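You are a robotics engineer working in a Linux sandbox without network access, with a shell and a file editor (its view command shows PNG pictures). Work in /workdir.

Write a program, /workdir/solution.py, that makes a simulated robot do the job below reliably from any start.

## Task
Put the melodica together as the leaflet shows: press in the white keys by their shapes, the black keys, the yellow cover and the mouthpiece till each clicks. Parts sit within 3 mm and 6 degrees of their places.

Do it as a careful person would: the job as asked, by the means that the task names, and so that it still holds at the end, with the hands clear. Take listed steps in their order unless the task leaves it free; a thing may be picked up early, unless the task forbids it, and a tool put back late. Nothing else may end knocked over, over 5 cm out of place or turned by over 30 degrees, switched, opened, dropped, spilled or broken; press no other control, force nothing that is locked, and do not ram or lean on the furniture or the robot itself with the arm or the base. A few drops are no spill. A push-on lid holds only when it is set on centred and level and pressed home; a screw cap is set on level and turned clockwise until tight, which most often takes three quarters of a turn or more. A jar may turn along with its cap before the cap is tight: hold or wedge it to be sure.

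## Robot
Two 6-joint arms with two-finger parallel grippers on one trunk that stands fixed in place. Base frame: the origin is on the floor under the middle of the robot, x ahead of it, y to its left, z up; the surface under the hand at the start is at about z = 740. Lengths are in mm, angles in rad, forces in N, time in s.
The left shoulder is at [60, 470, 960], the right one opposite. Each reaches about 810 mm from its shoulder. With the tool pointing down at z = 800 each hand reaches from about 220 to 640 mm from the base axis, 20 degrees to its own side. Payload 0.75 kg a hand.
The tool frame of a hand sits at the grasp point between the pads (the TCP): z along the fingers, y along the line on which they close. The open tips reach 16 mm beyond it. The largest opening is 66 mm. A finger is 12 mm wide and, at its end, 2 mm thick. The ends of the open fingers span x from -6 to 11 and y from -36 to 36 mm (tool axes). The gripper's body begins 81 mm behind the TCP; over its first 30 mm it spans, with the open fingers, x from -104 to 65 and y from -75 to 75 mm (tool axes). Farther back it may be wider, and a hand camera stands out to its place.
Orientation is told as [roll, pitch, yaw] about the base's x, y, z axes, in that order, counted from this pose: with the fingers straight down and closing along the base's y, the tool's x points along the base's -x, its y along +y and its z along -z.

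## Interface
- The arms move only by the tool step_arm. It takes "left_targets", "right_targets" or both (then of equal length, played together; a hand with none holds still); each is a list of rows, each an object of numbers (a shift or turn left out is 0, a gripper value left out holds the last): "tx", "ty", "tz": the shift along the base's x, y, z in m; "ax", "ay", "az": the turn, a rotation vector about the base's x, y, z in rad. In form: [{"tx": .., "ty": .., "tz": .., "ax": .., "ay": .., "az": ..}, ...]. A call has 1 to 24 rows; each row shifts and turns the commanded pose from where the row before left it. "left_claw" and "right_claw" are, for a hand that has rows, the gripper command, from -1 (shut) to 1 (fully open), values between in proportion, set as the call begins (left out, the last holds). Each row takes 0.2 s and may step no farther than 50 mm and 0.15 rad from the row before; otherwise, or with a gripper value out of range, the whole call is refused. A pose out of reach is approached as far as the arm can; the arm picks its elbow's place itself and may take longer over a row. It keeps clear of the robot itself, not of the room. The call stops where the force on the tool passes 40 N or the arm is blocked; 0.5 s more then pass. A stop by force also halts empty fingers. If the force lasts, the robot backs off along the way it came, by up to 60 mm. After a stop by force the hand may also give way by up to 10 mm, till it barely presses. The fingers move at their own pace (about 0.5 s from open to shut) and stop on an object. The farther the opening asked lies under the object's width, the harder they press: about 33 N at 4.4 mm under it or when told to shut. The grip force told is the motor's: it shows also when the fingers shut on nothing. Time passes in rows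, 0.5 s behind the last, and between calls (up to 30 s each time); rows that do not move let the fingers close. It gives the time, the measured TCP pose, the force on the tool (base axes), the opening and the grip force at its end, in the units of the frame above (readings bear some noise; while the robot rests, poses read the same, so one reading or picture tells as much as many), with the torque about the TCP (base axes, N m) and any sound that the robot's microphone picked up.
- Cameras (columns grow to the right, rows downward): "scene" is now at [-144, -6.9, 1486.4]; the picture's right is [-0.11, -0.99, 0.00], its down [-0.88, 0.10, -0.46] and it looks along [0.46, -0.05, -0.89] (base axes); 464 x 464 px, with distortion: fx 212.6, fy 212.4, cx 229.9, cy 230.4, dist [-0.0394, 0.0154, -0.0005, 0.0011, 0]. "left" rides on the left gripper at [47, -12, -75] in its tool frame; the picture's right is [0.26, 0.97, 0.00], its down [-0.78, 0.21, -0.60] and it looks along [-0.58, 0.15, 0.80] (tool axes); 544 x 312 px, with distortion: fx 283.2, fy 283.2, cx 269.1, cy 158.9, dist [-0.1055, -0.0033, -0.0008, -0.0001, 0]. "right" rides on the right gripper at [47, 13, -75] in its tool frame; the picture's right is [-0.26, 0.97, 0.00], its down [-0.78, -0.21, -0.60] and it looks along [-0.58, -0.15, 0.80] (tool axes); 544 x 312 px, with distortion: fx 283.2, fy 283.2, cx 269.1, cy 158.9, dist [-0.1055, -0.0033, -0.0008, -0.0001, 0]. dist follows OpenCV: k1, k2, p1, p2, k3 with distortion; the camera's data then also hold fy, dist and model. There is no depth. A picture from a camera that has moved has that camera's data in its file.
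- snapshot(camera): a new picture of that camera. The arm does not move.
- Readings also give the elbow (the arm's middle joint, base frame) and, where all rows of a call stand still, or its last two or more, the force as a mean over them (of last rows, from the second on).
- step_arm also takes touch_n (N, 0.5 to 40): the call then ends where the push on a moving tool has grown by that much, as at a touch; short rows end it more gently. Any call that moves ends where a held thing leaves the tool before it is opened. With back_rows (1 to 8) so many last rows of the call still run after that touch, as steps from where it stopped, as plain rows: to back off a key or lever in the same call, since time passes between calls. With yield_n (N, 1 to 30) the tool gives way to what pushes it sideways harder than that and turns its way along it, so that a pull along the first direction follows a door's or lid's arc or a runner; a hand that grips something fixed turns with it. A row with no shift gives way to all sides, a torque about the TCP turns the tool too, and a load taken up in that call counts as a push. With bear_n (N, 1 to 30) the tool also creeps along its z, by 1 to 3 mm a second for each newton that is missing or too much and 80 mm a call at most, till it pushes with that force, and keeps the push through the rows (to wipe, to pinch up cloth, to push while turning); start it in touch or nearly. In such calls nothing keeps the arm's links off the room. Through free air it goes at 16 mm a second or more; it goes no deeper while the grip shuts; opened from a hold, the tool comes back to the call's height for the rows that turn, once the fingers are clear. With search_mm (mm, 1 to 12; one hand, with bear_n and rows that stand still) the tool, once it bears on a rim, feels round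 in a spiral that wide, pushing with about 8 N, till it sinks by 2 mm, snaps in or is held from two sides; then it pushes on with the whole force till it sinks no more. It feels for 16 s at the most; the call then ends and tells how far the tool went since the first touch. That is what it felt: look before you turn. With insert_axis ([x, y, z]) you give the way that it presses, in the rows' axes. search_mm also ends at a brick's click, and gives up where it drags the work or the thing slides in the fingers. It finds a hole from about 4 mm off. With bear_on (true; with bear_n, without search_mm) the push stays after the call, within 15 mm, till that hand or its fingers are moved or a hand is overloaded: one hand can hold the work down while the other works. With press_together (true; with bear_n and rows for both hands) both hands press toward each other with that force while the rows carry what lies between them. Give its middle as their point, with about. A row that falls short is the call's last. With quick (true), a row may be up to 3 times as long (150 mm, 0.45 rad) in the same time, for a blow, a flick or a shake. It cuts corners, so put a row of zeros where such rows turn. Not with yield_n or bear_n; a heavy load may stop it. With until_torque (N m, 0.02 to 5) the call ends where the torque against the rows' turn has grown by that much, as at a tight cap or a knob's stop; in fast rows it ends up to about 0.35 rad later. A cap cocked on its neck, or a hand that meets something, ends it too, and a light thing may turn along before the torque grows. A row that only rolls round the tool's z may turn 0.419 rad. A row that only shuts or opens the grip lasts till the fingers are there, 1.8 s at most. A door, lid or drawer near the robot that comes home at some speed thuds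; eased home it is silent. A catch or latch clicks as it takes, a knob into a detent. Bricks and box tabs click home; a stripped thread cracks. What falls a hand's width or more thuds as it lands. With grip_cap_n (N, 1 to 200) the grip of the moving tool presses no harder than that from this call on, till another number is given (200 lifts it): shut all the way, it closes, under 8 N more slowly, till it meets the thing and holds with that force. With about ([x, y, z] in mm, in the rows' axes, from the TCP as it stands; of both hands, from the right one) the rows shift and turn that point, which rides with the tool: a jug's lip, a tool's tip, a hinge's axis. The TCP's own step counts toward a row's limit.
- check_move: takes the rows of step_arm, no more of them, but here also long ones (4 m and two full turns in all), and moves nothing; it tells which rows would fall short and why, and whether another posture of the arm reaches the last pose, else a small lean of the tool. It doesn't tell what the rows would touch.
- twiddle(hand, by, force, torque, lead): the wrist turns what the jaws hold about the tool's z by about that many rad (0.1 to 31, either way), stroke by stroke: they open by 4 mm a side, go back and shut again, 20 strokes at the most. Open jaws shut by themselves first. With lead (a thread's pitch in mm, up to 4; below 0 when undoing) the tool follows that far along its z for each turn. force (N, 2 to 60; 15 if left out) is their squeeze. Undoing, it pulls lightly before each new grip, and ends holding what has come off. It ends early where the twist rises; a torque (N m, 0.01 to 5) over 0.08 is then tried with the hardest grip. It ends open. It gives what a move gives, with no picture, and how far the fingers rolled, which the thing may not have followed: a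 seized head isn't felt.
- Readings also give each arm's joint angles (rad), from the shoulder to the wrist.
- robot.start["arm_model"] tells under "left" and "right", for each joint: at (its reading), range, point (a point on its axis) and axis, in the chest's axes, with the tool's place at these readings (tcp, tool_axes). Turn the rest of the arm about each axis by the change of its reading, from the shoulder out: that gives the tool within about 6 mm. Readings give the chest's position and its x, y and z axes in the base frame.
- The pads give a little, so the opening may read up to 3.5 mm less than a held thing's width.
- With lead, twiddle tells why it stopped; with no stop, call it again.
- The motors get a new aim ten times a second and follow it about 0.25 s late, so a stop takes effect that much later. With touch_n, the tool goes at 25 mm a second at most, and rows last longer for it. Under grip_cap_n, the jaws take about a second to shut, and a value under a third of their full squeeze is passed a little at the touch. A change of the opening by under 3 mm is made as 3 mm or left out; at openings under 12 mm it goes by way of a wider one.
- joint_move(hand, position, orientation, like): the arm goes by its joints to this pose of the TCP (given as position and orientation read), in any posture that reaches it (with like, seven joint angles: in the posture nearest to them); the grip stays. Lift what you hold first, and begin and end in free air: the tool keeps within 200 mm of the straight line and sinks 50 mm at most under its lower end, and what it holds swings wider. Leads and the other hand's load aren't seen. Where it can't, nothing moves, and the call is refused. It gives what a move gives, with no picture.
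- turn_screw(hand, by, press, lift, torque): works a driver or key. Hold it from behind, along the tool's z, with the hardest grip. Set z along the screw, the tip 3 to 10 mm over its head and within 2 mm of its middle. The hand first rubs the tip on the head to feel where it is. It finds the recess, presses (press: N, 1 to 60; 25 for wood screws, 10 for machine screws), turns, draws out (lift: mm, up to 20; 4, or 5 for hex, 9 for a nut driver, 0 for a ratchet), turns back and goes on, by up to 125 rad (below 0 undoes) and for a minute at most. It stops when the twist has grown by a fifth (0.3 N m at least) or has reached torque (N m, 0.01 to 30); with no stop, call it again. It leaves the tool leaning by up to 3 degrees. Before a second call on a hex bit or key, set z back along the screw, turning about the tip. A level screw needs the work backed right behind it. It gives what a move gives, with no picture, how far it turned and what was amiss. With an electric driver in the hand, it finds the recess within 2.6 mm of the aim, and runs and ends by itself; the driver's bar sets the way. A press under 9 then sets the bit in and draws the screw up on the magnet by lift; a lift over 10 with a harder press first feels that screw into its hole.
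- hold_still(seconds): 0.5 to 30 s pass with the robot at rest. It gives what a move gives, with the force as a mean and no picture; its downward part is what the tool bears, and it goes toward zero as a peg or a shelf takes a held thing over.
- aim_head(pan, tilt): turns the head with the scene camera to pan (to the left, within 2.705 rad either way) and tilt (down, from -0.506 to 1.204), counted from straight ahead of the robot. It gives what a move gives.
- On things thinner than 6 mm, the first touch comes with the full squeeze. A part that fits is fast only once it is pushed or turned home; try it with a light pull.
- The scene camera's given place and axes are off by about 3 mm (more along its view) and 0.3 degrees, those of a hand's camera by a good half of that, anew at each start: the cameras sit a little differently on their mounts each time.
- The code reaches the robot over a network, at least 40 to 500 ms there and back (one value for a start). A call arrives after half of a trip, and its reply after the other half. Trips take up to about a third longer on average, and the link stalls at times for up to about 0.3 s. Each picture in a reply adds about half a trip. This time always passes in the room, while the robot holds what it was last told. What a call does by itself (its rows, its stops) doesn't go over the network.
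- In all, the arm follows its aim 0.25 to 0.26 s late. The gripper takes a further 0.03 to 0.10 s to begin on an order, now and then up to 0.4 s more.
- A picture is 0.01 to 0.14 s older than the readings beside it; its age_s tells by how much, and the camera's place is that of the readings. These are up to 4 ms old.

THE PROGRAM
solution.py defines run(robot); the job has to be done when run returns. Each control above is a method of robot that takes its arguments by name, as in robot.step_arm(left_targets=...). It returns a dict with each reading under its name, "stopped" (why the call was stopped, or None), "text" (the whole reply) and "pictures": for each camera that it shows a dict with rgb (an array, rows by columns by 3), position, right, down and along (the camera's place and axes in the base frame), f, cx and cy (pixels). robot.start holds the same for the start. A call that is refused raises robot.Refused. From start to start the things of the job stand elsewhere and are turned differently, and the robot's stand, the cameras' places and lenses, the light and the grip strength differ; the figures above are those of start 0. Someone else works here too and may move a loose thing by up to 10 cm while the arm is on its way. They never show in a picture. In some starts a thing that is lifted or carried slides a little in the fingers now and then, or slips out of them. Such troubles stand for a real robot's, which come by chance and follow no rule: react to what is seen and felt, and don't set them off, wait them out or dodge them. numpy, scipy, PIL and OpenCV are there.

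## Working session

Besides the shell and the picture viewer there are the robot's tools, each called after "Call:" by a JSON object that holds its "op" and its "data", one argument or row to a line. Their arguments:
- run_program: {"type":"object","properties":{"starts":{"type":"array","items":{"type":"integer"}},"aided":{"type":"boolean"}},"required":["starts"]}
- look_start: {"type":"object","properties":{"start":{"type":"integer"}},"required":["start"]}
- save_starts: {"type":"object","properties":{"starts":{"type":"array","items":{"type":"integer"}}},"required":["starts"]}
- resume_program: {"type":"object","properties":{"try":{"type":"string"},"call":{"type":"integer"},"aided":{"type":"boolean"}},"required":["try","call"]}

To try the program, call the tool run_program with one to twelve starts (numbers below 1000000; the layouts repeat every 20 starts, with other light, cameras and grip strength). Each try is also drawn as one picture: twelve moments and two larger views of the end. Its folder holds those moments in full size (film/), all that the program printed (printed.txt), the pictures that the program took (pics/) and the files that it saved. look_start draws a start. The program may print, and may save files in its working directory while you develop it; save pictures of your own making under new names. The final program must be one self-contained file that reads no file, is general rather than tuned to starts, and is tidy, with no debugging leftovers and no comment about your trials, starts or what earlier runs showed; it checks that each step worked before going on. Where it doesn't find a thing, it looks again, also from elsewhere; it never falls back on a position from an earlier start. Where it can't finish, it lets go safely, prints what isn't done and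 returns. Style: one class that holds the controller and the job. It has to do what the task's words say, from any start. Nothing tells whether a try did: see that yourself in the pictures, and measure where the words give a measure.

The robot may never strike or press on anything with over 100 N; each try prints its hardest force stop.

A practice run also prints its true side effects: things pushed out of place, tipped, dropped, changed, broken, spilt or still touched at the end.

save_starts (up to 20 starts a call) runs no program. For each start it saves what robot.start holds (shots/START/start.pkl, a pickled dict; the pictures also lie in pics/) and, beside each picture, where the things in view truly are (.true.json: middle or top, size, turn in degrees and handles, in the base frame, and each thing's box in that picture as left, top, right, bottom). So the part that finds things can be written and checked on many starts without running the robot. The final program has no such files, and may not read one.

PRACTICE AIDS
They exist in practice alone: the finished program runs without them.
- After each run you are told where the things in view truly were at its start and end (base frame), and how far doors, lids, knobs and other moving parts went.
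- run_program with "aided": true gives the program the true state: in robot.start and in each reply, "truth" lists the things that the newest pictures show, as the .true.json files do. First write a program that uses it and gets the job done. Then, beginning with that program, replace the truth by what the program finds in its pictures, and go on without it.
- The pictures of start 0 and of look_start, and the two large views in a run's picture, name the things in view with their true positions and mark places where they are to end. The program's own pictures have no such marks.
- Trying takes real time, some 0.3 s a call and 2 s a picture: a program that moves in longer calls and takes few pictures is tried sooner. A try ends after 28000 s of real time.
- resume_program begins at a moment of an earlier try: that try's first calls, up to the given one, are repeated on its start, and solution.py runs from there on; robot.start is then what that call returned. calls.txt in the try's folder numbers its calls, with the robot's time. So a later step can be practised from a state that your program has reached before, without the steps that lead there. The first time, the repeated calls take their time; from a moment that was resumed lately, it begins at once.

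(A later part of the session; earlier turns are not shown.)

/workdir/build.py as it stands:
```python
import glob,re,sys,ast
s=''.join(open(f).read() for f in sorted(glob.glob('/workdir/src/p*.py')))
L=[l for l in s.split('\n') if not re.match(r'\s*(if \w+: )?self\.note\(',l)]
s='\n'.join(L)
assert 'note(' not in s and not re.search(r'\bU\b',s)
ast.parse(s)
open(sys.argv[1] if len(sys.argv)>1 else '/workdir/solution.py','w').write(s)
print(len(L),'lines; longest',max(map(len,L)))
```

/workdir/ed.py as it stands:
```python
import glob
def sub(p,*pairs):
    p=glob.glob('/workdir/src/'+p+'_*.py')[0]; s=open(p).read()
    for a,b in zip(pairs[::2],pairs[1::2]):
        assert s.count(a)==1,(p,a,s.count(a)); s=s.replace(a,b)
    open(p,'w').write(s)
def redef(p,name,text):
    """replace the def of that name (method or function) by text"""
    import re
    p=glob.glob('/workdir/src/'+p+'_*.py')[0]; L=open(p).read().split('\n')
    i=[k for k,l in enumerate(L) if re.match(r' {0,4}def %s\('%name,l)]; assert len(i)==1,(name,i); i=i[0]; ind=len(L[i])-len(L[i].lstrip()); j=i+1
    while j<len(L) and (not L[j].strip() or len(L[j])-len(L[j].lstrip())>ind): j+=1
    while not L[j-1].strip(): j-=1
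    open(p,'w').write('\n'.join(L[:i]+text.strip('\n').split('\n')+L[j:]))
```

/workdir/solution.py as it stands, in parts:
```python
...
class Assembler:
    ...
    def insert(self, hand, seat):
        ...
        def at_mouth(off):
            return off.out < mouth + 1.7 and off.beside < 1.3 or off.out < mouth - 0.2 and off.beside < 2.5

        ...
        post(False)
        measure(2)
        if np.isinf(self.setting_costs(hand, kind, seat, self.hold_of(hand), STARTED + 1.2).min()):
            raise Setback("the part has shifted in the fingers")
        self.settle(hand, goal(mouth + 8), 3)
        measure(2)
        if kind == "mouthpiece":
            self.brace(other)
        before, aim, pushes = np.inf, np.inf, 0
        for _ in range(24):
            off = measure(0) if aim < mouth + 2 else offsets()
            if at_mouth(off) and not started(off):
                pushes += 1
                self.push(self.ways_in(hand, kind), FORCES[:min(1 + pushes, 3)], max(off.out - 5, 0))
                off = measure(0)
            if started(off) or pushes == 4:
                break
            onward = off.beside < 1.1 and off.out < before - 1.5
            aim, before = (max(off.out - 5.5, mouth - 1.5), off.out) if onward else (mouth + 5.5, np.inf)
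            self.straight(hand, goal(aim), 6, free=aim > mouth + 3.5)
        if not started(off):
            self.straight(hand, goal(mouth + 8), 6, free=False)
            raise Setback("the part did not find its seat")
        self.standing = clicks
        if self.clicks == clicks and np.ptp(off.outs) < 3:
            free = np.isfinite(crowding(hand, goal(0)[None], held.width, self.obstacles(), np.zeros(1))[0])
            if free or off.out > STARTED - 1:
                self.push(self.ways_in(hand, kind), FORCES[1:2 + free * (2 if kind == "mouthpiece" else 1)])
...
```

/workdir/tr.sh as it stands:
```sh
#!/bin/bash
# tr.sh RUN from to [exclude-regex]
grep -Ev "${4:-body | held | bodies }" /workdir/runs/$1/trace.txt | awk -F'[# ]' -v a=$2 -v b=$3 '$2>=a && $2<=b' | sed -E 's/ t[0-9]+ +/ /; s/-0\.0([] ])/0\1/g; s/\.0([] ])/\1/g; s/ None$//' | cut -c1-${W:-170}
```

```bash
cd /workdir && cat src/p7_planning.py src/p8_handling.py
```

```text
    # ------------------------------------------------------------ planning

    def obstacles(self, but=None):
        """All that is on and round the table, as solids; what lies loose on the body is always taken off first."""
        return (self.ground() + self.fixtures + sum(self.stands.values(), [])
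                + [one for part in self.parts if part is not but and not self.on_body(part) for one in solids_of(part)])

    def stance_costs(self, hand, tools, openings, solids):
        """What it costs a hand to work at each of the tool poses; infinite where it cannot."""
        cost = np.full(len(tools), np.inf)
        index = np.flatnonzero(tools[:, 2, 2] < -0.2)
        cost[index] = strain(self.joints_for(hand, tools[index])) + 0.1 * sum(
            strain(self.joints_for(hand, away)) for away in (tools[index] @ STAND_OFF, shifted(tools[index], 55 * UP)))
        cost = crowding(hand, tools, openings, solids, cost)
        index = np.flatnonzero(np.isfinite(cost))
        cost[index] += barrier(self.arm_room(hand, self.joints_for(hand, tools[index]), self.fixtures, 20, 20) - 4, 3)
        return cost

    def picks(self, hand, part):
        """The holds by which a hand can take a part where it lies."""
        holds, solids = grasps_of(part.kind), self.obstacles(part)
        wide, narrow = (self.stance_costs(hand, part.pose @ holds.pose, holds.width + more, solids) for more in (12, 6))
        return charged(holds, np.minimum(wide, narrow + 2), opening=holds.width + np.where(wide < narrow + 2, 12, 6))

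    def awkward_picks(self, hand, part):
        """Skewed holds by which a hand can at least lift a part where it lies: random ones, and others near the best.

        A poor hold counts for more far out, where a part that is squeezed away would be lost.
        """
        solids, groups = self.obstacles(part), []
        stake = max(norm((centre_of(part) - SHOULDER[hand])[:2]) - 640, 0) / 25
        tips = shifted(self.downward(30000, 1.35), centre_of(part) + 8 * UP)
        cost = self.stance_costs(hand, tips @ pose(-TIP), 30, solids[:1] + self.fixtures)
        if np.isinf(cost.min()):
            return some(grasps_of(part.kind), [])
        odds = np.exp(-cost / 4)
        tips = self.dice.choice(tips, 7000, p=odds / odds.sum())
        tips[:, :3, 3] = carry(part.pose, self.dice.choice(skin(SHAPES[part.kind].solids, 1.7), len(tips)))
        for scale in (1, 1, 0.5, 0.5, 0):
            holds = together([pinches(part.kind, inverse(part.pose) @ chunk) for chunk in np.array_split(tips, 30)])
            groups.append(charged(holds, stake * holds.cost + self.stance_costs(hand, part.pose @ holds.pose, holds.opening, solids)))
            best = varied(together(groups), 15)
            if not len(best.cost):
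                break
            steps = self.dice.normal(0, scale * np.array([2, 0, 2, 0.08, 0.08, 0.12]), (80, 6))
            tips = (part.pose @ best.pose[:, None] @ pose(TIP) @ [untwist(step) for step in steps]).reshape(-1, 4, 4)
        return best

    def rakes(self, hand, part):
        """Strokes that draw a far part toward an arm: the fingertips' pose behind it or else on it, and the pull."""
        centre, points = centre_of(part), carry(part.pose, SHAPES[part.kind].points[::3])
        outward = (centre - SHOULDER[hand]) * [1, 1, 0]
        opening = round(np.clip(np.ptp(points @ np.cross(UP, unit(outward))) / 2 - 10, 0, 50))
        turn, lean, spin, behind, length = np.array(list(itertools.product(
            np.linspace(-0.6, 0.6, 7), np.linspace(0, 1.2, 9), (-1, 1), range(-4, 60, 4), (35, 70, 105)))).T
        heading = np.arctan2(outward[1], outward[0]) + turn
        away, tips = np.c_[np.cos(heading), np.sin(heading), 0 * heading], hand_points(hand, opening, True)[0]
        tools = shifted(leaning(heading + np.pi / 2, lean, spin * np.pi / 2), centre + away * behind[:, None]) @ pose(-TIP)
        tools[:, 2, 3] += self.table + 1 - spread_out(tools, tips)[..., 2].min(1)
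        raised = np.zeros(len(tools))
        for _ in range(12):
            raised += 1.5 * (room(shifted(tools, np.outer(raised, UP)), tips, solids_of(part)[:2], 1) < 0)
        tools, pulls = shifted(tools, np.outer(raised, UP)), -away * length[:, None]
        others = self.obstacles(part)[1:]
        cost = self.stance_costs(hand, tools, opening, others) + np.abs(behind - 10) / 10 + raised + 4 * turn ** 2 + 400 / length
        cost[(norm(outward) < 620) | (behind < 8) & (raised < 8)] = np.inf
        for share in (0.25, 0.5, 0.75, 1):
            cost = crowding(hand, shifted(tools, share * pulls), opening, others, cost)
            free = np.flatnonzero(np.isfinite(cost))
            cost[free] += barrier(room([pose(share * pull) for pull in pulls[free]], points, others, 20), 5) / 4
        return charged(Record(pose=tools, pull=pulls, raised=raised, opening=np.full(len(tools), opening), cost=0), cost)

    def setting_costs(self, hand, kind, seat, holds, out=STARTED):
        """For each way round and each hold, what it costs a hand to bring a part into its seat with that in view."""
        tools = (SYMMETRY[kind][:, None] @ holds.pose).reshape(-1, 4, 4)
        widths, solids = np.tile(holds.width, len(SYMMETRY[kind])), self.obstacles()
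        cost = self.stance_costs(hand, self.body @ shifted(seat, -out * INWARD[kind]) @ tools, widths + 5, solids)
        cost += 10 * (tools[:, :3, 0] @ INWARD[kind] > 0) * (kind == "mouthpiece")
        home = crowding(hand, self.body @ seat @ tools, widths + 2, solids, cost)
        return np.minimum(home, cost + 2).reshape(len(SYMMETRY[kind]), -1)

    def offers(self, hand):
        """Easy tool poses, with their costs, at which a hand can hold a part out to the other one."""
        arm = self.arms[hand]
        if arm.offers is None:
            tools = np.tile(np.eye(4), (20000, 1, 1))
            tools[:, :3, :3] = Rotation.random(len(tools), self.dice).as_matrix()
            tools[:, :3, 3] = self.dice.uniform((270, -40, self.table + 75), (380, 40, self.table + 170), (len(tools), 3))
            tools = tools[(tools[:, 2, 2] < 0.1) & (tools[:, 1, 2] * SIDE[hand] < 0.3)]
            cost = strain(self.joints_for(hand, tools)) + (tools[:, 2, 3] - self.table - 75) / 60 + (tools[:, 0, 3] - 270) / 150
            tools, cost = tools[cost < 4], cost[cost < 4]
            free = self.arm_room(hand, self.joints_for(hand, tools), self.fixtures + self.clutter()) > 22
            arm.offers = Record(pose=tools[free], cost=cost[free])
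        return arm.offers

    def meeting_costs(self, giver, offers, relative):
        """For each offer, the cost of both hands' postures when the taker's tool is so placed to the giver's."""
        tools = offers.pose @ relative
        low = spread_out(tools, OUTLINE)[..., 2].min(1) - self.table
        return offers.cost + strain(self.joints_for(OTHER[giver], tools)) + barrier(low - 60, 5)

    def passing_costs(self, giver, hold, others, limit):
        """The costs of the other holds, with that of passing a part on to them from this hold added."""
        relatives = inverse(hold.pose) @ others.pose
        solids = hand_solids(giver, round(hold.width + 10)) + finger_blades(round(hold.width))
        cost = others.cost + hold.cost + HANDOVER_COST
        cost[(cost > limit) | (norm(spread_out(relatives, [-95 * UP])[:, 0] + 95 * UP, axis=1) < 90)] = np.inf
        cost = crowding(OTHER[giver], relatives, others.width + 12, solids, cost, 3)
        for back, more in ((0, 0), (25, 12)):
            cost[np.isinf(crowding(OTHER[giver], relatives @ pose(-back * UP), others.width + more, solids, cost, 2))] = np.inf
        for i in np.flatnonzero(np.isfinite(cost)):
            cost[i] += self.meeting_costs(giver, some(self.offers(giver), np.s_[:500]), relatives[i]).min()
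        return cost

    def best_chain(self, hand, kind, seat, holds, endings, limit=np.inf, breadth=1):
        """The cheapest row of holds, hand after hand, from one of these to one that sets the part in."""
        best = Record(cost=limit, holds=[])
        if not len(holds.cost):
            return best
        direct = holds.cost + self.setting_costs(hand, kind, seat, holds).min(0)
        if direct.min() < best.cost:
            best = Record(cost=direct.min(), holds=[some(holds, direct.argmin())])
        chains = [[hold] for hold in each(varied(holds, 24 * breadth))]
        for giver in (hand, OTHER[hand]):
            for chain in chains:
                cost = self.passing_costs(giver, chain[-1], endings[OTHER[giver]], best.cost)
                if cost.min(initial=np.inf) < best.cost:
                    best = Record(cost=cost.min(), holds=chain + [some(endings[OTHER[giver]], cost.argmin())])
            if giver == hand:
                spare = best.cost - HANDOVER_COST - endings[hand].cost.min(initial=1e3) - 2
                chains = self.relays(giver, kind, chains[:5], min(spare, 100))
        return best

    def relays(self, giver, kind, chains, limit):
        """The chains, carried on by holds in which the other hand only passes the part back."""
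        longer = []
        for chain in chains:
            if chain[-1].cost + HANDOVER_COST < limit:
                holds = varied(grasps_of(kind), 250)
                holds = charged(holds, self.passing_costs(giver, chain[-1], holds, limit) - holds.cost)
                longer += [chain + [hold] for hold in each(varied(holds, 40 // len(chains)))]
        return longer

    def endings(self, kind, seat, breadth):
        """For each hand, good holds from which it can set a part into its seat."""
        holds, count = grasps_of(kind), 30 * breadth * len(SYMMETRY[kind][:5])
        return {hand: varied(charged(holds, self.setting_costs(hand, kind, seat, holds).min(0)), count) for hand in HANDS}

    def doubt_costs(self, part, holds):
        """A part that was poorly seen, is one too many or has been missed costs more, and is tried in other ways."""
        surplus = sum(other.kind == part.kind and other.merit < part.merit for other in self.parts) < -self.missing(part.kind)
        return (60 * max(0.7 - part.share, 0) + 15 * surplus + 4 * part.failures
                + 3 * min(part.failures, 1) * self.dice.random(len(holds.cost)))

    def wanted(self, kind):
        """The parts of which one is to be taken next."""
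        return [part for part in self.parts if self.on_body(part)] or [part for part in self.parts if part.kind == kind]

    def choose_pick(self, kind, seat):
        """The part, hand and hold with which a seat is filled most easily; the search is widened if none is easy."""
        options = [(part, hand, self.picks(hand, part)) for part in self.wanted(kind) if part.kind == kind for hand in HANDS]
        for part, _, holds in options:
            holds.cost += self.doubt_costs(part, holds)
        options.sort(key=lambda option: option[2].cost.min(initial=np.inf))
        choice, limit = None, 100.0
        for breadth in (1, 4):
            endings = self.endings(kind, seat, breadth)
            for part, hand, holds in options:
                chain = self.best_chain(hand, kind, seat, holds, endings, limit, breadth)
                if chain.holds:
                    choice, limit = (part, hand, chain), chain.cost
            if limit < EASY:
                break
        return choice

    def chain_onward(self, hand, kind, seat):
        """The best row of holds from the one that a hand has."""
        for breadth in (1, 8):
            chain = self.best_chain(hand, kind, seat, self.hold_of(hand), self.endings(kind, seat, breadth))
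            if chain.cost < EASY:
                break
        return chain

    # ------------------------------------------------------------ handling parts

    def above(self, hand, tool):
        """The tool pose, raised till the hand and its load are over all the low things."""
        gap = self.arm_room(hand, self.joints_for(hand, tool), self.clutter(), 10)[0]
        return shifted(tool, (10 - gap) * UP)

    def rise(self, hand):
        goal = self.above(hand, self.tool(hand))
        if apart(goal, self.tool(hand))[0] > 3:
            self.straight(hand, goal, free=False)

    def settle(self, hand, goal, within=1.2):
        """Go straight to a pose, and again while the readings put the tool beside it."""
        gap = np.inf
        for _ in range(4):
            stopped = not self.straight(hand, goal)
            before, gap = gap, apart(self.tool(hand), goal)[0]
            if stopped or gap > max(4.5, 0.8 * before):
                raise Setback("the %s hand was stopped" % hand)
            if gap < within:
                break

    def let_go(self, hand, opening):
        """Open the fingers and draw them back."""
        self.arms[hand].held = None
        self.grip(hand, opening, 3)
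        self.straight(hand, self.tool(hand) @ pose(-45 * UP), 9, free=False)
        self.rise(hand)

    def take(self, hand, part, hold, solids, prior=None, gently=False):
        """Close a hand on a part, steering by its own camera. Without a prior, the part is known to lie still."""
        views, expected = [], part.pose
        if prior is None:
            prior = seen_from(stiffness((2, 2, 0.3), (1, 1, 4)), inverse(expected) @ pose(centre_of(part)))
        screens = [one for one in solids if outside(one, carry(expected, SHAPES[part.kind].corners)).min() < 25]
        self.grip(hand, hold.opening + 14, 1)
        self.travel(hand, self.above(hand, expected @ hold.pose @ STAND_OFF))
        try:
            for back, within in ((24, 3), (0, 1.2)):
                views.append(self.look(hand))
                fit = fit_part(views, part.kind, part.pose, prior, screens,
                               [shifted(expected, shift) for shift in ring((0, 0, 0), 2, 5, 6)])
                self.note("take", hand, fit.share, fit.count, fit.lead, twist(inverse(expected @ hold.pose) @ fit.pose @ hold.pose) * U, pic=(views[-1:], [(SHAPES[part.kind], fit.pose)]))
                if fit.count > 15 and fit.share < 0.48:
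                    raise Setback("the part is not where it was")
                if fit.count > 15:
                    part.pose = fit.pose
                if back and any(part is other for other in self.parts):
                    self.track_racks(views, centre_of(part))
                    tips = hand_points(hand, round(hold.opening), True)[0]
                    if room(part.pose @ hold.pose, tips, self.rack_solids(), 1)[0] < -1.2:
                        raise Setback("a rack is in the way")
                self.grip(hand, hold.opening, 1)
                self.settle(hand, part.pose @ hold.pose @ pose(-back * UP), within)
            slip = twist(inverse(part.pose @ hold.pose @ pose(TIP)) @ self.tool(hand) @ pose(TIP))
            self.grip(hand, 0, 9 if gently else 4, GENTLE_GRIP if gently else FULL_GRIP)
            width = self.opening(hand) + PAD_GIVE
            self.note("grip", slip * U, width, hold.width)
            if abs(width - hold.width) > 3.5 and not gently or width < 4:
                raise Setback("the fingers missed the part")
        except Setback:
            self.let_go(hand, hold.opening)
            raise
        self.arms[hand].held = Record(kind=part.kind, width=width, pose=inverse(
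            hold.pose @ pose(TIP) @ untwist(slip * [1, 0, 1, 0, 1, 0]) @ pose(-TIP)))

    def pick_up(self, hand, part, hold, gently=False):
        """Take a part from where it lies and lift it clear."""
        try:
            self.take(hand, part, hold, self.obstacles(part)[1:], gently=gently)
        except Setback:
            part.failures += 1
            self.doubts.append(centre_of(part))
            raise
        self.forget([part])
        self.rise(hand)

    def forget(self, parts):
        self.parts = [part for part in self.parts if all(part is not other for other in parts)]

    def bring_out(self, kind):
        """Draw a part that cannot be held properly where it lies nearer, or lay it or its neighbour on a free spot."""
        wanted, options = self.wanted(kind), []
        for part, hand in itertools.product(self.parts, HANDS):
            gap = min((norm(centre_of(part) - centre_of(other)) for other in wanted), default=np.inf)
            for plan, action in ((self.awkward_picks, self.move_aside), (self.rakes, self.rake))[:2 * (gap < 70)]:
                ways = plan(hand, part)
                ways.cost += 25 * (gap > 0) + self.doubt_costs(part, ways)
                options += [(action, hand, part, way) for way in each(varied(ways, 1))]
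        if not options:
            self.forget(wanted)
            raise Setback("no %s is within reach" % NAMES[kind])
        action, hand, part, way = min(options, key=lambda option: option[3].cost)
        self.note("nudge", action.__name__, part.kind, hand, centre_of(part), [o[3].cost for o in options], carry(way.pose, TIP), way.pose[:3, 1], way.pose[:3, 2])
        action(hand, part, way)

    def move_aside(self, hand, part, hold):
        self.pick_up(hand, part, hold, gently=True)
        self.put_down(hand)

    def rake(self, hand, part, stroke):
        """Draw the fingertips along the table; where they ride on the part, the arm's give presses them on it."""
        part.failures += 1
        self.doubts.append(centre_of(part) + stroke.pull / 2)
        self.grip(hand, stroke.opening, 1)
        self.travel(hand, self.above(hand, stroke.pose))
        self.settle(hand, shifted(stroke.pose, 20 * UP), 2)
        self.settle(hand, shifted(stroke.pose, 3 * UP))
        for share in (0.03, 1):
            self.straight(hand, shifted(stroke.pose, share * stroke.pull - stroke.raised * UP), 6, free=False)
        self.straight(hand, shifted(self.tool(hand), 20 * UP), 6, free=False)
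        self.rise(hand)

    def hold_of(self, hand):
        """The hold that a hand has, as a record of one."""
        held = self.arms[hand].held
        return Record(pose=inverse(held.pose)[None], width=np.array([held.width]), cost=np.zeros(1))

    def track_held(self, hand, views, screens=()):
        """Measure anew how a part sits between a hand's fingers; tells whether that was plain to see."""
        held, tip = self.arms[hand].held, self.tool(hand) @ pose(TIP)
        prior = seen_from(stiffness((2, 0.15, 1), (0.4, 3, 0.4)), inverse(held.pose) @ pose(TIP))
        slid = [tip @ pose((x, 0, z), (0, turn, 0)) @ pose(-TIP) @ held.pose for turn, (x, z)
                in itertools.product((0, 0.15, -0.15, 0.3, -0.3, 0.5, -0.5), ((0, 0), (0, 4), (4, 2), (-4, 2)))]
        fit = fit_part(views, held.kind, slid[0], prior, screens, slid[1:])
        self.note("held", hand, fit.share, fit.count, fit.lead, twist(inverse(tip) @ fit.pose @ inverse(held.pose) @ pose(TIP)) * U, pic=(views, [(SHAPES[held.kind], fit.pose), (self.work(), self.body)]))
        if fit.share > 0.45:
            held.pose = inverse(self.tool(hand)) @ fit.pose
        return fit.share > 0.45 and fit.lead > 3

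    def hand_over(self, giver, hold):
        """Pass the part to the other hand, which takes it by this hold."""
        taker, held, offers = OTHER[giver], self.arms[giver].held, self.offers(giver)
        relative = held.pose @ hold.pose
        cost = self.meeting_costs(giver, offers, relative) + 0.1 * (
            self.meeting_costs(giver, offers, relative @ STAND_OFF) + strain(self.joints_for(giver, offers.pose @ STAND_OFF)))
        for tool in offers.pose[np.argsort(cost)[:np.isfinite(cost).sum()]]:
            q = self.joints_for(taker, tool @ relative @ [np.eye(4), STAND_OFF])
            forearm = self.arm_obstacles(giver, self.joints_for(giver, tool))[:1]
            if (self.arm_room(taker, q, self.fixtures + forearm).min() > 15
                    and self.arm_room(giver, self.joints_for(giver, tool), self.fixtures + self.clutter())[0] > 12):
                break
        else:
            raise Setback("the hands cannot meet")
        self.travel(giver, tool)
        self.track_held(giver, [self.look(giver)])
        if np.isinf(self.passing_costs(giver, some(self.hold_of(giver), 0), some(hold, None), np.inf)[0]):
            raise Setback("the part has shifted in the fingers")
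        hold.opening = hold.width + 12
        self.take(taker, Record(kind=held.kind, pose=self.tool(giver) @ held.pose), hold, [],
                  seen_from(stiffness((2, 1, 1.5), (0.7, 3, 0.7)), inverse(held.pose) @ pose(TIP)))
        self.let_go(giver, held.width + 10)
        self.track_held(taker, [self.look(taker)])

    def put_down(self, hand):
        """Lay what a hand holds on a free spot of the table, in easy reach and away from the edges."""
        held, count = self.arms[hand].held, 12000
        tools = self.downward(count, 1.1)
        points = carry(held.pose, SHAPES[held.kind].points[::4])
        tools[:, :2, 3] = self.dice.uniform((260, -30), (600, 580), (count, 2)) * [1, SIDE[hand]]
        tools[:, 2, 3] = self.table + 1.5 - spread_out(tools, points)[..., 2].min(1)
        solids = self.obstacles()
        inland = (self.mat.half - np.abs(spread_out(inverse(self.mat.pose) @ tools, points)[..., :2])).min((1, 2))
        cost = (self.stance_costs(hand, tools, held.width + 12, solids) + np.ptp(spread_out(tools, points)[..., 2], axis=1) / 5
                + barrier(room(tools, points, solids[1:], 50) - 3, 15) + barrier(inland - 65, 15)
                + np.maximum(norm(tools[:, :2, 3] - SHOULDER[hand][:2], axis=1) - 470, 0) / 25)
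        if np.isinf(cost.min()):
            raise Setback("there is no room to put the part down")
        goal = tools[cost.argmin()]
        self.travel(hand, self.above(hand, goal))
        self.straight(hand, goal, 8, free=False)
        self.doubts.append(goal[:3, 3])
        self.let_go(hand, held.width + 12)

    def holder(self):
        return next((hand for hand in HANDS if self.arms[hand].held), None)

    def clear_doubts(self, kind):
        """Look again wherever parts may have moved, and for those that are missing."""
        if self.doubts or not self.wanted(kind):
            self.forget([part for part in self.parts if self.on_body(part)])
            while self.doubts:
                self.look_about(self.doubts.pop())
            if max(map(self.missing, SHAPES)) > 0:
                self.search_body()
            if not self.wanted(kind):
                self.take_stock()

    def fetch(self, kind, seat):
        """Get a part into a hand that can set it into the seat."""
        if not self.holder():
            choice = self.choose_pick(kind, seat)
            for _ in range(2):
                if not choice:
                    self.bring_out(kind)
                    self.clear_doubts(kind)
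                    choice = self.choose_pick(kind, seat)
            if not choice:
                raise Setback("no %s can be held properly" % NAMES[kind])
            part, hand, chain = choice
            self.note("PICK", kind, hand, centre_of(part), part.pose[2, :3], chain.cost, *[(carry(h.pose, TIP), h.pose[:3, 2]) for h in chain.holds])
            self.pick_up(hand, part, chain.holds[0])
            self.track_held(hand, [self.look(hand)])
        for _ in range(4):
            hand = self.holder()
            chain = self.chain_onward(hand, kind, seat)
            self.note("CHAIN", hand, chain.cost, *[(carry(h.pose, TIP), h.pose[:3, 2]) for h in chain.holds])
            if len(chain.holds) == 1:
                return hand
            if not chain.holds:
                break
            self.hand_over(hand, chain.holds[1])
        self.put_down(self.holder())
        raise Setback("the part could not be set from that hold")
```

```bash
cd /workdir && cat src/p6_survey.py; cat full.py; cat exp4.py | head -90
```

```text
    # ------------------------------------------------------------ the table

    def survey(self):
        """Find the table's edges, the leaflet and the body in the scene camera's pictures."""
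        self.leaflet_solids = []
        first = self.overview()
        self.mark_out(find_mat([first], self.table))
        for hand in HANDS:
            self.park(hand)
        view = self.overview()
        mat = find_mat([first, view], self.table)
        self.leaflet_solids = [placed(LEAFLET, find_leaflet(view, mat))]
        self.mark_out(mat)
        view.clear[silhouette(view, self.leaflet_solids) > 0] = 0
        self.body = find_body(view, self.mat)

    def mark_out(self, mat):
        """Take the table's top as given, and keep the arms off the walls beyond its far and right edges."""
        far, side = mat.half + 10
        self.mat = mat
        self.fixtures = TRUNK + self.leaflet_solids + [placed(box(xs, ys, (0, 1200)), mat.pose) for xs, ys in (
            ((far, far + 500), (-1500, 1500)), ((-1500, far + 500), (-side - 500, -side)))]

    def sweep(self, hand):
        """Pictures that show each place on a hand's side of the table about three times."""
        far, side = self.mat.half
        cells = carry(self.mat.pose, corners_of(np.arange(far - 20, -far, -30), np.arange(15 - side, side, 30), [10]))
        cells = cells[(cells[:, 0] > 180) & (cells[:, 1] * SIDE[hand] > -30)
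                      & (norm(cells[:, :2] - SHOULDER[hand][:2], axis=1) < 760)]
        cells = cells[outside(*self.leaflet_solids, cells) > 0]
        self.park(OTHER[hand])
        self.grip(hand, FULL_OPENING, 1)
        tools = self.viewpoints(hand, cells, (200, 290), 0.5, 400)
        probe = self.blank_view(hand)
        seen = []
        for tool in tools:
            probe.pose = tool @ self.arms[hand].mount
            eye = probe.pose[:3, 3]
            seen.append(sample(probe.clear, pixels_of(probe, cells)) * (norm(cells - eye, axis=1) < 370)
                        * ~hidden(cells, eye, TRUNK[:1] + self.leaflet_solids))
        seen, need, chosen = np.array(seen), np.full(len(cells), 3.0), []
        while len(seen) and (seen @ need).max() > 22:
            chosen.append((seen @ need).argmax())
            need = np.maximum(need - seen[chosen[-1]], 0)
            seen[norm(tools[:, :3, 3] - tools[chosen[-1], :3, 3], axis=1) < 50] = 0
        return self.tour(hand, tools[chosen])

    def work_solids(self):
        return ([placed(one, self.body) for one in BODY.solids]
                + [placed(one, self.body @ part.pose) for part in self.seated for one in SHAPES[part.kind].solids[:2]])

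    def ground(self):
        """The table and what stands on it, but for the loose parts."""
        return [box((0, 1200), (-1000, 1000), (600, self.table - 1))] + self.work_solids() + self.rack_solids()

    def rack_solids(self):
        return [placed(one, rack.pose) for rack in self.racks for one in rack.shape.solids]

    def track_racks(self, views, point):
        """The racks stand loose: measure anew the one near a point, if the views show it well."""
        screens = [one for part in self.parts for one in solids_of(part)[:2]] + self.ground()[1:5]
        for rack in [rack for rack in self.racks if norm(rack.pose[:3, 3] - point) < 240]:
            fits = []
            for start in rack.pose @ flat_poses((0, -6, 6, -12, 12), (0, -10, 10), 0, [0]):
                fits.append(fit_edges(views, rack.shape, start, stiffness((5, 5, 0.2), (0.1, 0.1, 2)), (8, 5, 3, 2), screens))
                if fits[0].count < 100 or fits[-1].share > 0.7:
                    break
            fit = max(fits, key=lambda fit: fit.share + 0.05 * (fit is fits[0]))
            if fit.count >= 100 and fit.share > 0.6:
                self.note("rack", len(fits), fit.share, fit.count, twist(inverse(rack.pose) @ fit.pose)[[0, 1, 5]] * U[[0, 1, 5]])
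                rack.pose = fit.pose

    def take_stock(self):
        """Look over the whole table for the racks and the loose parts."""
        views = [view for hand in HANDS for view in self.sweep(hand)]
        self.note("stock", views=views)
        self.mark_out(trim_mat(views, self.mat, self.table))
        cells, shares = self.materials_over(views, np.zeros(3), np.inf)
        woods = clumps(cells[(shares["wood"] > 0.5) & (cells[:, 2] < cells[0, 2] + 1)], 10)
        racks = [find_rack(views, wood, self.table) for wood in woods[:2] if len(wood) > 1200]
        self.racks = [rack for rack in racks if rack.share > 0.3]
        self.parts = find_parts(views, cells, shares, self.ground())
        for part in self.parts[::-1]:
            if part.kind in STANDS and part.pose[2, 3] > self.table + 11:
                self.stands[part.kind] = [placed(one, flat_pose(*part.pose[:3, 3], yaw_of(part.pose))) for one in STANDS[part.kind]]

    def views_round(self, hand, point, count):
        """So many pictures of a point, from different sides."""
        self.grip(hand, FULL_OPENING, 1)
        self.park(OTHER[hand])
        tools = self.viewpoints(hand, point, (200, 270), 0.6)
        return self.tour(hand, tools[far_apart((tools @ self.arms[hand].mount)[:, :3, 3], count)])

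    def look_about(self, point):
        """Look anew at the parts that lie round a point."""
        point = np.r_[point[:2], self.table + 15]
        views = self.views_round("left" if point[1] > 0 else "right", point, 5)
        self.track_racks(views, point)
        found = find_parts(views, *self.materials_over(views, point, 170), self.ground())
        for part in found:
            part.failures = max([old.failures for old in self.parts if overlap(part, old)], default=0)
        self.note("about", point, *[(p.kind, centre_of(p), p.share) for p in found], pic=(views, [(SHAPES[p.kind], p.pose) for p in found]))
        found = [part for part in found if norm(centre_of(part) - point) < 140]
        self.parts = found + [old for old in self.parts if norm(centre_of(old) - point) > 100
                              and not any(overlap(part, old) for part in found)]

    def materials_over(self, views, point, radius):
        """Cells over the table round a point, and how far the views agree on each material in them."""
        far, side = self.mat.half - 8
        cells = carry(self.mat.pose, corners_of(np.arange(far, -far, -3), np.arange(-side, side, 3), (4, 10, 16, 22, 28, 34)))
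        cells = cells[(cells[:, 0] > 150) & (norm(cells[:, :2] - point[:2], axis=1) < radius)
                      & (outside(*self.leaflet_solids, cells) > 8)].astype(np.float32)
        top = [placed(box((x, x + far), (y, y + side / 2), (-1, 0)), self.mat.pose)
               for x in (-far, 0) for y in side * np.arange(-1, 1, 0.5)]
        screens = TRUNK + self.leaflet_solids + self.work_solids()
        return cells, occupancy(views, cells, lambda view: table_materials(view, top, screens))

    def search_body(self):
        """Look for a missing part that lies on the body or leans on it."""
        views = [view for hand in HANDS for view in self.views_round(hand, carry(self.body, BODY_Z * UP), 4)]
        self.note("search", views=views)
        self.body = fit_edges(views, self.work(), self.body, reaches=(14, 9, 5, 3, 2), **self.body_prior(4, 2)).pose
        cells = carry(self.body, corners_of(np.arange(-190, 190, 3), np.arange(-120, 120, 3), np.arange(4, 62, 4)))
        cells = cells[np.min([outside(one, cells) for one in self.work_solids() + self.leaflet_solids], 0) > 3]
        shares = occupancy([without(view, TRUNK + self.leaflet_solids) for view in views], cells,
                           lambda view: foreign_materials(view, len(self.seated), self.body), self.ground()[1:5])
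        known = self.parts + [Record(kind=part.kind, pose=self.body @ part.pose) for part in self.seated]
        found = find_parts(views, cells, shares, self.ground(), [kind for kind in SHAPES if self.missing(kind) > 0], 0.55)
        self.note("  found", *[(p.kind, carry(inverse(self.body), centre_of(p)), p.share, p.merit) for p in found])
        for part in found:
            if part.merit > 0.18 and self.missing(part.kind) > 0 and not any(overlap(part, other) for other in known):
                self.parts.append(part)

    def missing(self, kind):
        """How many parts of a kind are neither in the body nor known to lie anywhere."""
        return sum(other == kind for other, _ in JOB) - sum(part.kind == kind for part in self.seated + self.parts)

    def on_body(self, part):
        x, y, z = np.abs(carry(inverse(self.body) @ part.pose, SHAPES[part.kind].points)).T
        return ((x < 133) & (y < 63) & (z > PLATE_Z)).any()
import sys; sys.path.insert(0,'/workdir')
from exp4 import *
def run(robot):
    s=X(Spy(robot)); t=s.persist(4,s.calibrate) or s.persist(3,s.take_stock)
    if t: print(t); return
    s.go_on(tries=8)
from exp3 import *
import dev,os
dev.U=U
def fmt(a):
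    if isinstance(a,(float,np.floating)): return '%.2f'%a
    if isinstance(a,np.ndarray): return '['+' '.join('%.1f'%x for x in a.ravel())+']'
    if isinstance(a,(list,tuple)): return '('+' '.join(map(fmt,a))+')'
    return str(a)
def state(s): return {k:v for k,v in vars(s).items() if k not in('robot','reading')}
class X(Assembler):
    def note(s,*a,pic=None,views=None):
        n=s.robot.n
        print('#%d t%.0f'%(n,s.reading['time_s']),*map(fmt,a),file=open('trace.txt','a'))
        if a[0]=='SETBACK': print('#%d k%d'%(n,len(s.seated)),a[1],file=open('setbacks.txt','a'))
        if pic:
            os.makedirs('d',exist_ok=True); names={id(v):k for k,v in SHAPES.items()}
            V=[Record(**vars(v)|dict(rgb=cv2.imencode('.png',v.rgb)[1],clear=cv2.imencode('.png',v.clear)[1])) for v in pic[0]]
            pickle.dump(dict(views=V,items=[(names.get(id(sh),'work'),p) for sh,p in pic[1]],k=len(s.seated),body=s.body,held={h:s.arms[h].held for h in HANDS},tools={h:s.tool(h) for h in HANDS}),open('d/%d.pkl'%n,'wb'))
        if views: pickle.dump(dict(views=views,things=list(s.robot.things.values()),state=state(s),n=n),open('scan%s.pkl'%(n if s.seated or s.racks else ''),'wb'))
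    def mark(s):
        os.makedirs('st',exist_ok=True); pickle.dump(state(s),open('st/%d.pkl'%s.robot.n,'wb')); s.note('MARK',len(s.seated),'cpu',time.process_time())
    def mount(s,kind,seat):
        s.mark(); Assembler.mount(s,kind,seat)
    def go_on(s,upto=19,tries=8):
        trouble=None
        for kind,seat in JOB[len(s.seated):upto]: trouble=trouble or s.persist(tries,s.mount,kind,seat)
        s.mark(); s.finish(trouble)
def resumed(robot,run,n):
    s=X.__new__(X); vars(s).update(pickle.load(open(f'/workdir/runs/{run}/st/{n}.pkl','rb'))); s.robot=Spy(robot); s.robot.n=n
    s.reading=robot.start
    for a in s.arms.values(): a.size=(312,544,3)
    if 'left_width' not in s.reading: s.reading=s.robot.hold_still(seconds=0.5)
    return s
def loadd(run,n):
    d=pickle.load(open(glob.glob(f'/workdir/runs/{run}/d/{n}.pkl')[0],'rb'))
    for v in d['views']: v.rgb=cv2.imdecode(v.rgb,-1); v.clear=cv2.imdecode(v.clear,-1)
    d['shapes']=[(assembled(d['k']) if k=='work' else SHAPES[k],p) for k,p in d['items']]
    return d
def midway(robot,run,mark,n):
    s=resumed(robot,run,mark); d=loadd(run,n); s.body=d['body']; s.robot.n=n; s.reading=s.robot.hold_still(seconds=0.5)
    for h in HANDS: s.arms[h].held=d['held'][h]; s.arms[h].q=backward(h,s.read_tool(h)); s.forget_command(h)
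    return s
def verdict(s):
    T=s.robot.snapshot(camera='scene').get('truth')
    if not T or not s.seated: return
    pickle.dump(T,open('end.pkl','wb'))
    T=[t for t in T if t['name'].endswith(('key','cover','mouthpiece'))]; B=np.array([t['centre'] for t in T])
    C=np.array([carry(s.body@p.pose,(SHAPES[p.kind].corners.min(0)+SHAPES[p.kind].corners.max(0))/2) for p in s.seated]); i=cKDTree(B).query(C)[1]
    E=(B[i]-C)@s.body[:3,:3]; E-=np.median(E,0)
    print('END',' '.join('%s%.0f,%.0f,%.0f/%d'%(p.kind[0],*e,T[j]['tilt']) for p,e,j in zip(s.seated,E,i) if abs(e).max()>1.3 or T[j]['tilt']>0 or p.kind in STANDS))
```

```bash
cd /workdir && grep -E "line |push|PICK|CHAIN|SETBACK" runs/040_start101/trace.txt | awk -F'[# ]' '{print}' | awk '{n=$1; gsub("#","",n); if (n+0>=594 && n+0<=706) print}' | cut -c1-170 | head -70
```

```text
#594 t768 PICK black left [423.2 379.7 766.4] [-0.0 0.0 1.0] 3.91 ([0.0 -24.0 15.8] [0.0 -0.0 -1.0])
#606 t781 CHAIN left 2.09 ([0.0 -24.0 15.7] [-0.0 -0.0 -1.0])
#613 t789   line 16.69 0.82 11.19
#614 t792   line 12.19 0.56 7.50
#617 t793   line 10.90 0.74 14.50
#618 t795   line 13.24 1.19 14.50
#619 t796   line 13.74 1.01 8.24
#622 t797   line 11.08 0.47 7.50
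#625 t800   line 11.24 1.18 14.50
#626 t803   line 13.96 1.20 14.50
#627 t804   line 13.61 1.14 14.50
#628 t805   line 15.96 1.40 14.50
#629 t806   line 15.95 1.36 14.50
#630 t807   line 15.22 0.80 9.72
#633 t808   line 12.07 0.38 7.50
#636 t809   line 12.08 1.00 14.50
#637 t812   line 13.90 1.17 14.50
#638 t813   line 17.46 1.12 14.50
#639 t814   line 15.93 1.54 14.50
#640 t815   line 15.23 1.11 14.50
#641 t816   line 11.70 0.79 7.50
#644 t817   line 12.36 2.17 14.50
#645 t820   line 14.80 0.75 9.30
#648 t821   line 12.47 1.47 14.50
#649 t824   line 16.71 2.42 14.50
#650 t824   line 14.93 1.93 14.50
#652 t826 SETBACK the part did not find its seat
#653 t828 CHAIN left 6.64 ([-0.0 -23.7 15.6] [-0.0 -0.2 -1.0])
#660 t833   line 11.56 1.28 14.50
#661 t835   line 14.47 0.95 8.97
#664 t836   line 11.57 1.22 14.50
#665 t838   line 13.07 0.32 7.57
#668 t839   line 11.52 1.98 14.50
#669 t841   line 13.75 0.96 8.25
#672 t842   line 11.18 2.77 14.50
#673 t844   line 13.19 0.55 7.69
#676 t845   line 10.03 1.86 14.50
#677 t847   line 19.12 1.31 14.50
#678 t848   line 14.50 1.42 14.50
#679 t849   line 13.60 1.41 14.50
#680 t850   line 15.82 0.91 10.32
#684 t855 push 7 0 [1.5 1.2 1.5] None
#685 t858 push 12 0 [-1.7 -2.7 -6.6] None
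#687 t858   line 2.64 2.77 14.50
#689 t862 push 7 0 [-2.3 -1.7 -6.0] None
#692 t865 push 12 0 [-1.5 -1.4 -1.0] None
#693 t867 push 17 0 [-0.5 -0.6 -0.7] None
#702 t880 push 12 1 [-1.1 0.4 -0.8] None
```

```bash
cd /workdir && W=150 ./tr.sh 040_start101 611 648 "bod" | head -60; grep -n -A12 "^#54[12] \|^54[12] " runs/040_start114/texts.txt | cut -c1-260 | head -40
```

```text
#613 held left 0.66 118 23.98 [0.3 0 0.4 0.1 -0.1 -0.2]
#613 off [16.6 16.7] 0.82 [-0.6 -0.3 16.7 0.1 0.1 0.4]
#613 line 16.69 0.82 11.19
#614 line 12.19 0.56 7.50
#617 held left 0.79 46 6.06 [0.2 0 -0.4 0 -2.7 0]
#617 off [8.6 10.9] 0.74 [-0.5 0.4 9.7 2.8 0 0.1]
#617 line 10.90 0.74 14.50
#618 line 13.24 1.19 14.50
#619 line 13.74 1.01 8.24
#622 held left 0.69 54 5.39 [0.3 0 0 0 -1.9 0]
#622 off [9.5 11.1] 0.47 [-0.3 0.2 10.3 1.9 0 0]
#622 line 11.08 0.47 7.50
#625 held left 0.67 54 5.62 [0.7 -0.1 0.1 -0.1 -2.3 0]
#625 off [9.3 11.2] 1.18 [-0.2 1 10.2 2.4 0 0.1]
#625 line 11.24 1.18 14.50
#626 line 13.96 1.20 14.50
#627 line 13.61 1.14 14.50
#628 line 15.96 1.40 14.50
#629 line 15.95 1.36 14.50
#630 line 15.22 0.80 9.72
#633 held left 0.73 81 7.20 [-0.5 0 1.6 0 0.3 0]
#633 off [12.1 12] 0.38 [0.3 -0.1 12 -0.1 0 0.2]
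#633 line 12.07 0.38 7.50
#636 held left 0.65 49 4.52 [0 0 -0.4 0 -1.2 -0.1]
#636 off [11.1 12.1] 1.00 [0.8 -0.2 11.6 1.2 -0.2 0.4]
#636 line 12.08 1.00 14.50
#637 line 13.90 1.17 14.50
#638 line 17.46 1.12 14.50
#639 line 15.93 1.54 14.50
#640 line 15.23 1.11 14.50
#641 line 11.70 0.79 7.50
#644 held left 0.66 53 5.27 [-0.8 0 -0.5 0 -1.4 -0.1]
#644 off [11.2 12.4] 2.17 [1.6 1.3 11.7 1.5 -0.2 -0.1]
#644 line 12.36 2.17 14.50
#645 line 14.80 0.75 9.30
#648 held left 0.67 50 7.74 [0.1 0 -0.1 0 -0.1 0]
#648 off [12.2 12.5] 1.47 [1.4 0.3 12.4 0.3 -0.2 0]
#648 line 12.47 1.47 14.50
7902:#541 step_arm {'left_targets': 1, 'left_claw': 0.06060606060606055}
7903-time_s: 793.3
7904-left_position: [412.0, 65.3, 846.2]
7905-left_orientation: [-0.791, -0.236, -0.634]
7906-left_ft_force: [-11.1, 6.1, 2.7]
7907-left_mean force: [-9.21, 5.99, 3.38]
7908-left_wrist_torque: [-0.03, -0.12, 0.23]
7909-left_width: 34.6
7910-left_finger_force: 0.0
7911-left_joint angles: [0.585, 0.71, 0.0, 1.443, 0.962, 1.065, -0.679]
7912-left_elbow: [260.9, 337.1, 1148.0]
7913-right_position: [401.3, -54.9, 833.3]
7914-right_orientation: [0.089, 0.134, -1.047]
--
7926:#542 step_arm {'left_targets': 16, 'quick': True}
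7927-time_s: 796.9
7928-left_position: [336.9, 269.3, 825.9]
7929-left_orientation: [0.042, 0.758, -2.883]
7930-left_ft_force: [4.5, -7.1, -6.8]
7931-left_wrist_torque: [0.11, -0.12, 0.25]
7932-left_width: 34.6
7933-left_finger_force: 0.0
7934-left_joint angles: [1.012, 0.243, 0.0, 2.419, -1.386, 0.714, -0.677]
7935-left_elbow: [129.0, 359.9, 1236.9]
7936-left hand out of reach, approached as far as the arm can: row 14 (row 14: the arm would meet the robot's body; short by 10.0 mm and 0.122 rad)
7937-right_position: [401.3, -54.8, 833.3]
7938-right_orientation: [0.089, 0.134, -1.047]
```

```bash
cd /workdir && cp -r src v/src_041 && cat > e_.py <<'E'
from ed import *
sub('p9','''        before, aim, pushes = np.inf, np.inf, 0
''','''        aim, pushes = np.inf, 0
''','''            onward = off.beside < 1.1 and off.out < before - 1.5
            aim, before = (max(off.out - 5.5, mouth - 1.5), off.out) if onward else (mouth + 5.5, np.inf)
''','''            onward = off.beside < 1.1 and aim > mouth - 3
            aim = min(max(off.out - 5.5, mouth - 1.5), aim - 2.5) if onward else mouth + 5.5
''')
E
PYTHONPATH=. python e_.py && grep -n "MOUTH =\|STARTED =" src/*.py && cp full.py solution.py && (nohup sh -c 'for i in $(seq 400); do free -m | sed -n 2p; pgrep -c python; sleep 30; done' > v/mem.log 2>&1 &) ; df -h /workdir | tail -1; du -sh runs
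```

```text
src/p2_models.py:148:MOUTH = {kind: PEG_LENGTH for kind in SHAPES} | {"mouthpiece": 14.0}
src/p2_models.py:149:STARTED = 7.5
/dev/vda        252G  8.1G   74G  10% /
6.6G	runs
```

```bash
cd /workdir && cat > e_.py <<'E'
from ed import *
sub('p9','''off.beside < 1.1 and aim > mouth - 3
''','''off.beside < 1.1 and aim > mouth - 3 and not at_mouth(off)
''')
E
PYTHONPATH=. python e_.py && python build.py v/tmp_build.py && cat solution.py
```

```text
2651 lines; longest 134
import sys; sys.path.insert(0,'/workdir')
from exp4 import *
def run(robot):
    s=X(Spy(robot)); t=s.persist(4,s.calibrate) or s.persist(3,s.take_stock)
    if t: print(t); return
    s.go_on(tries=8)
```

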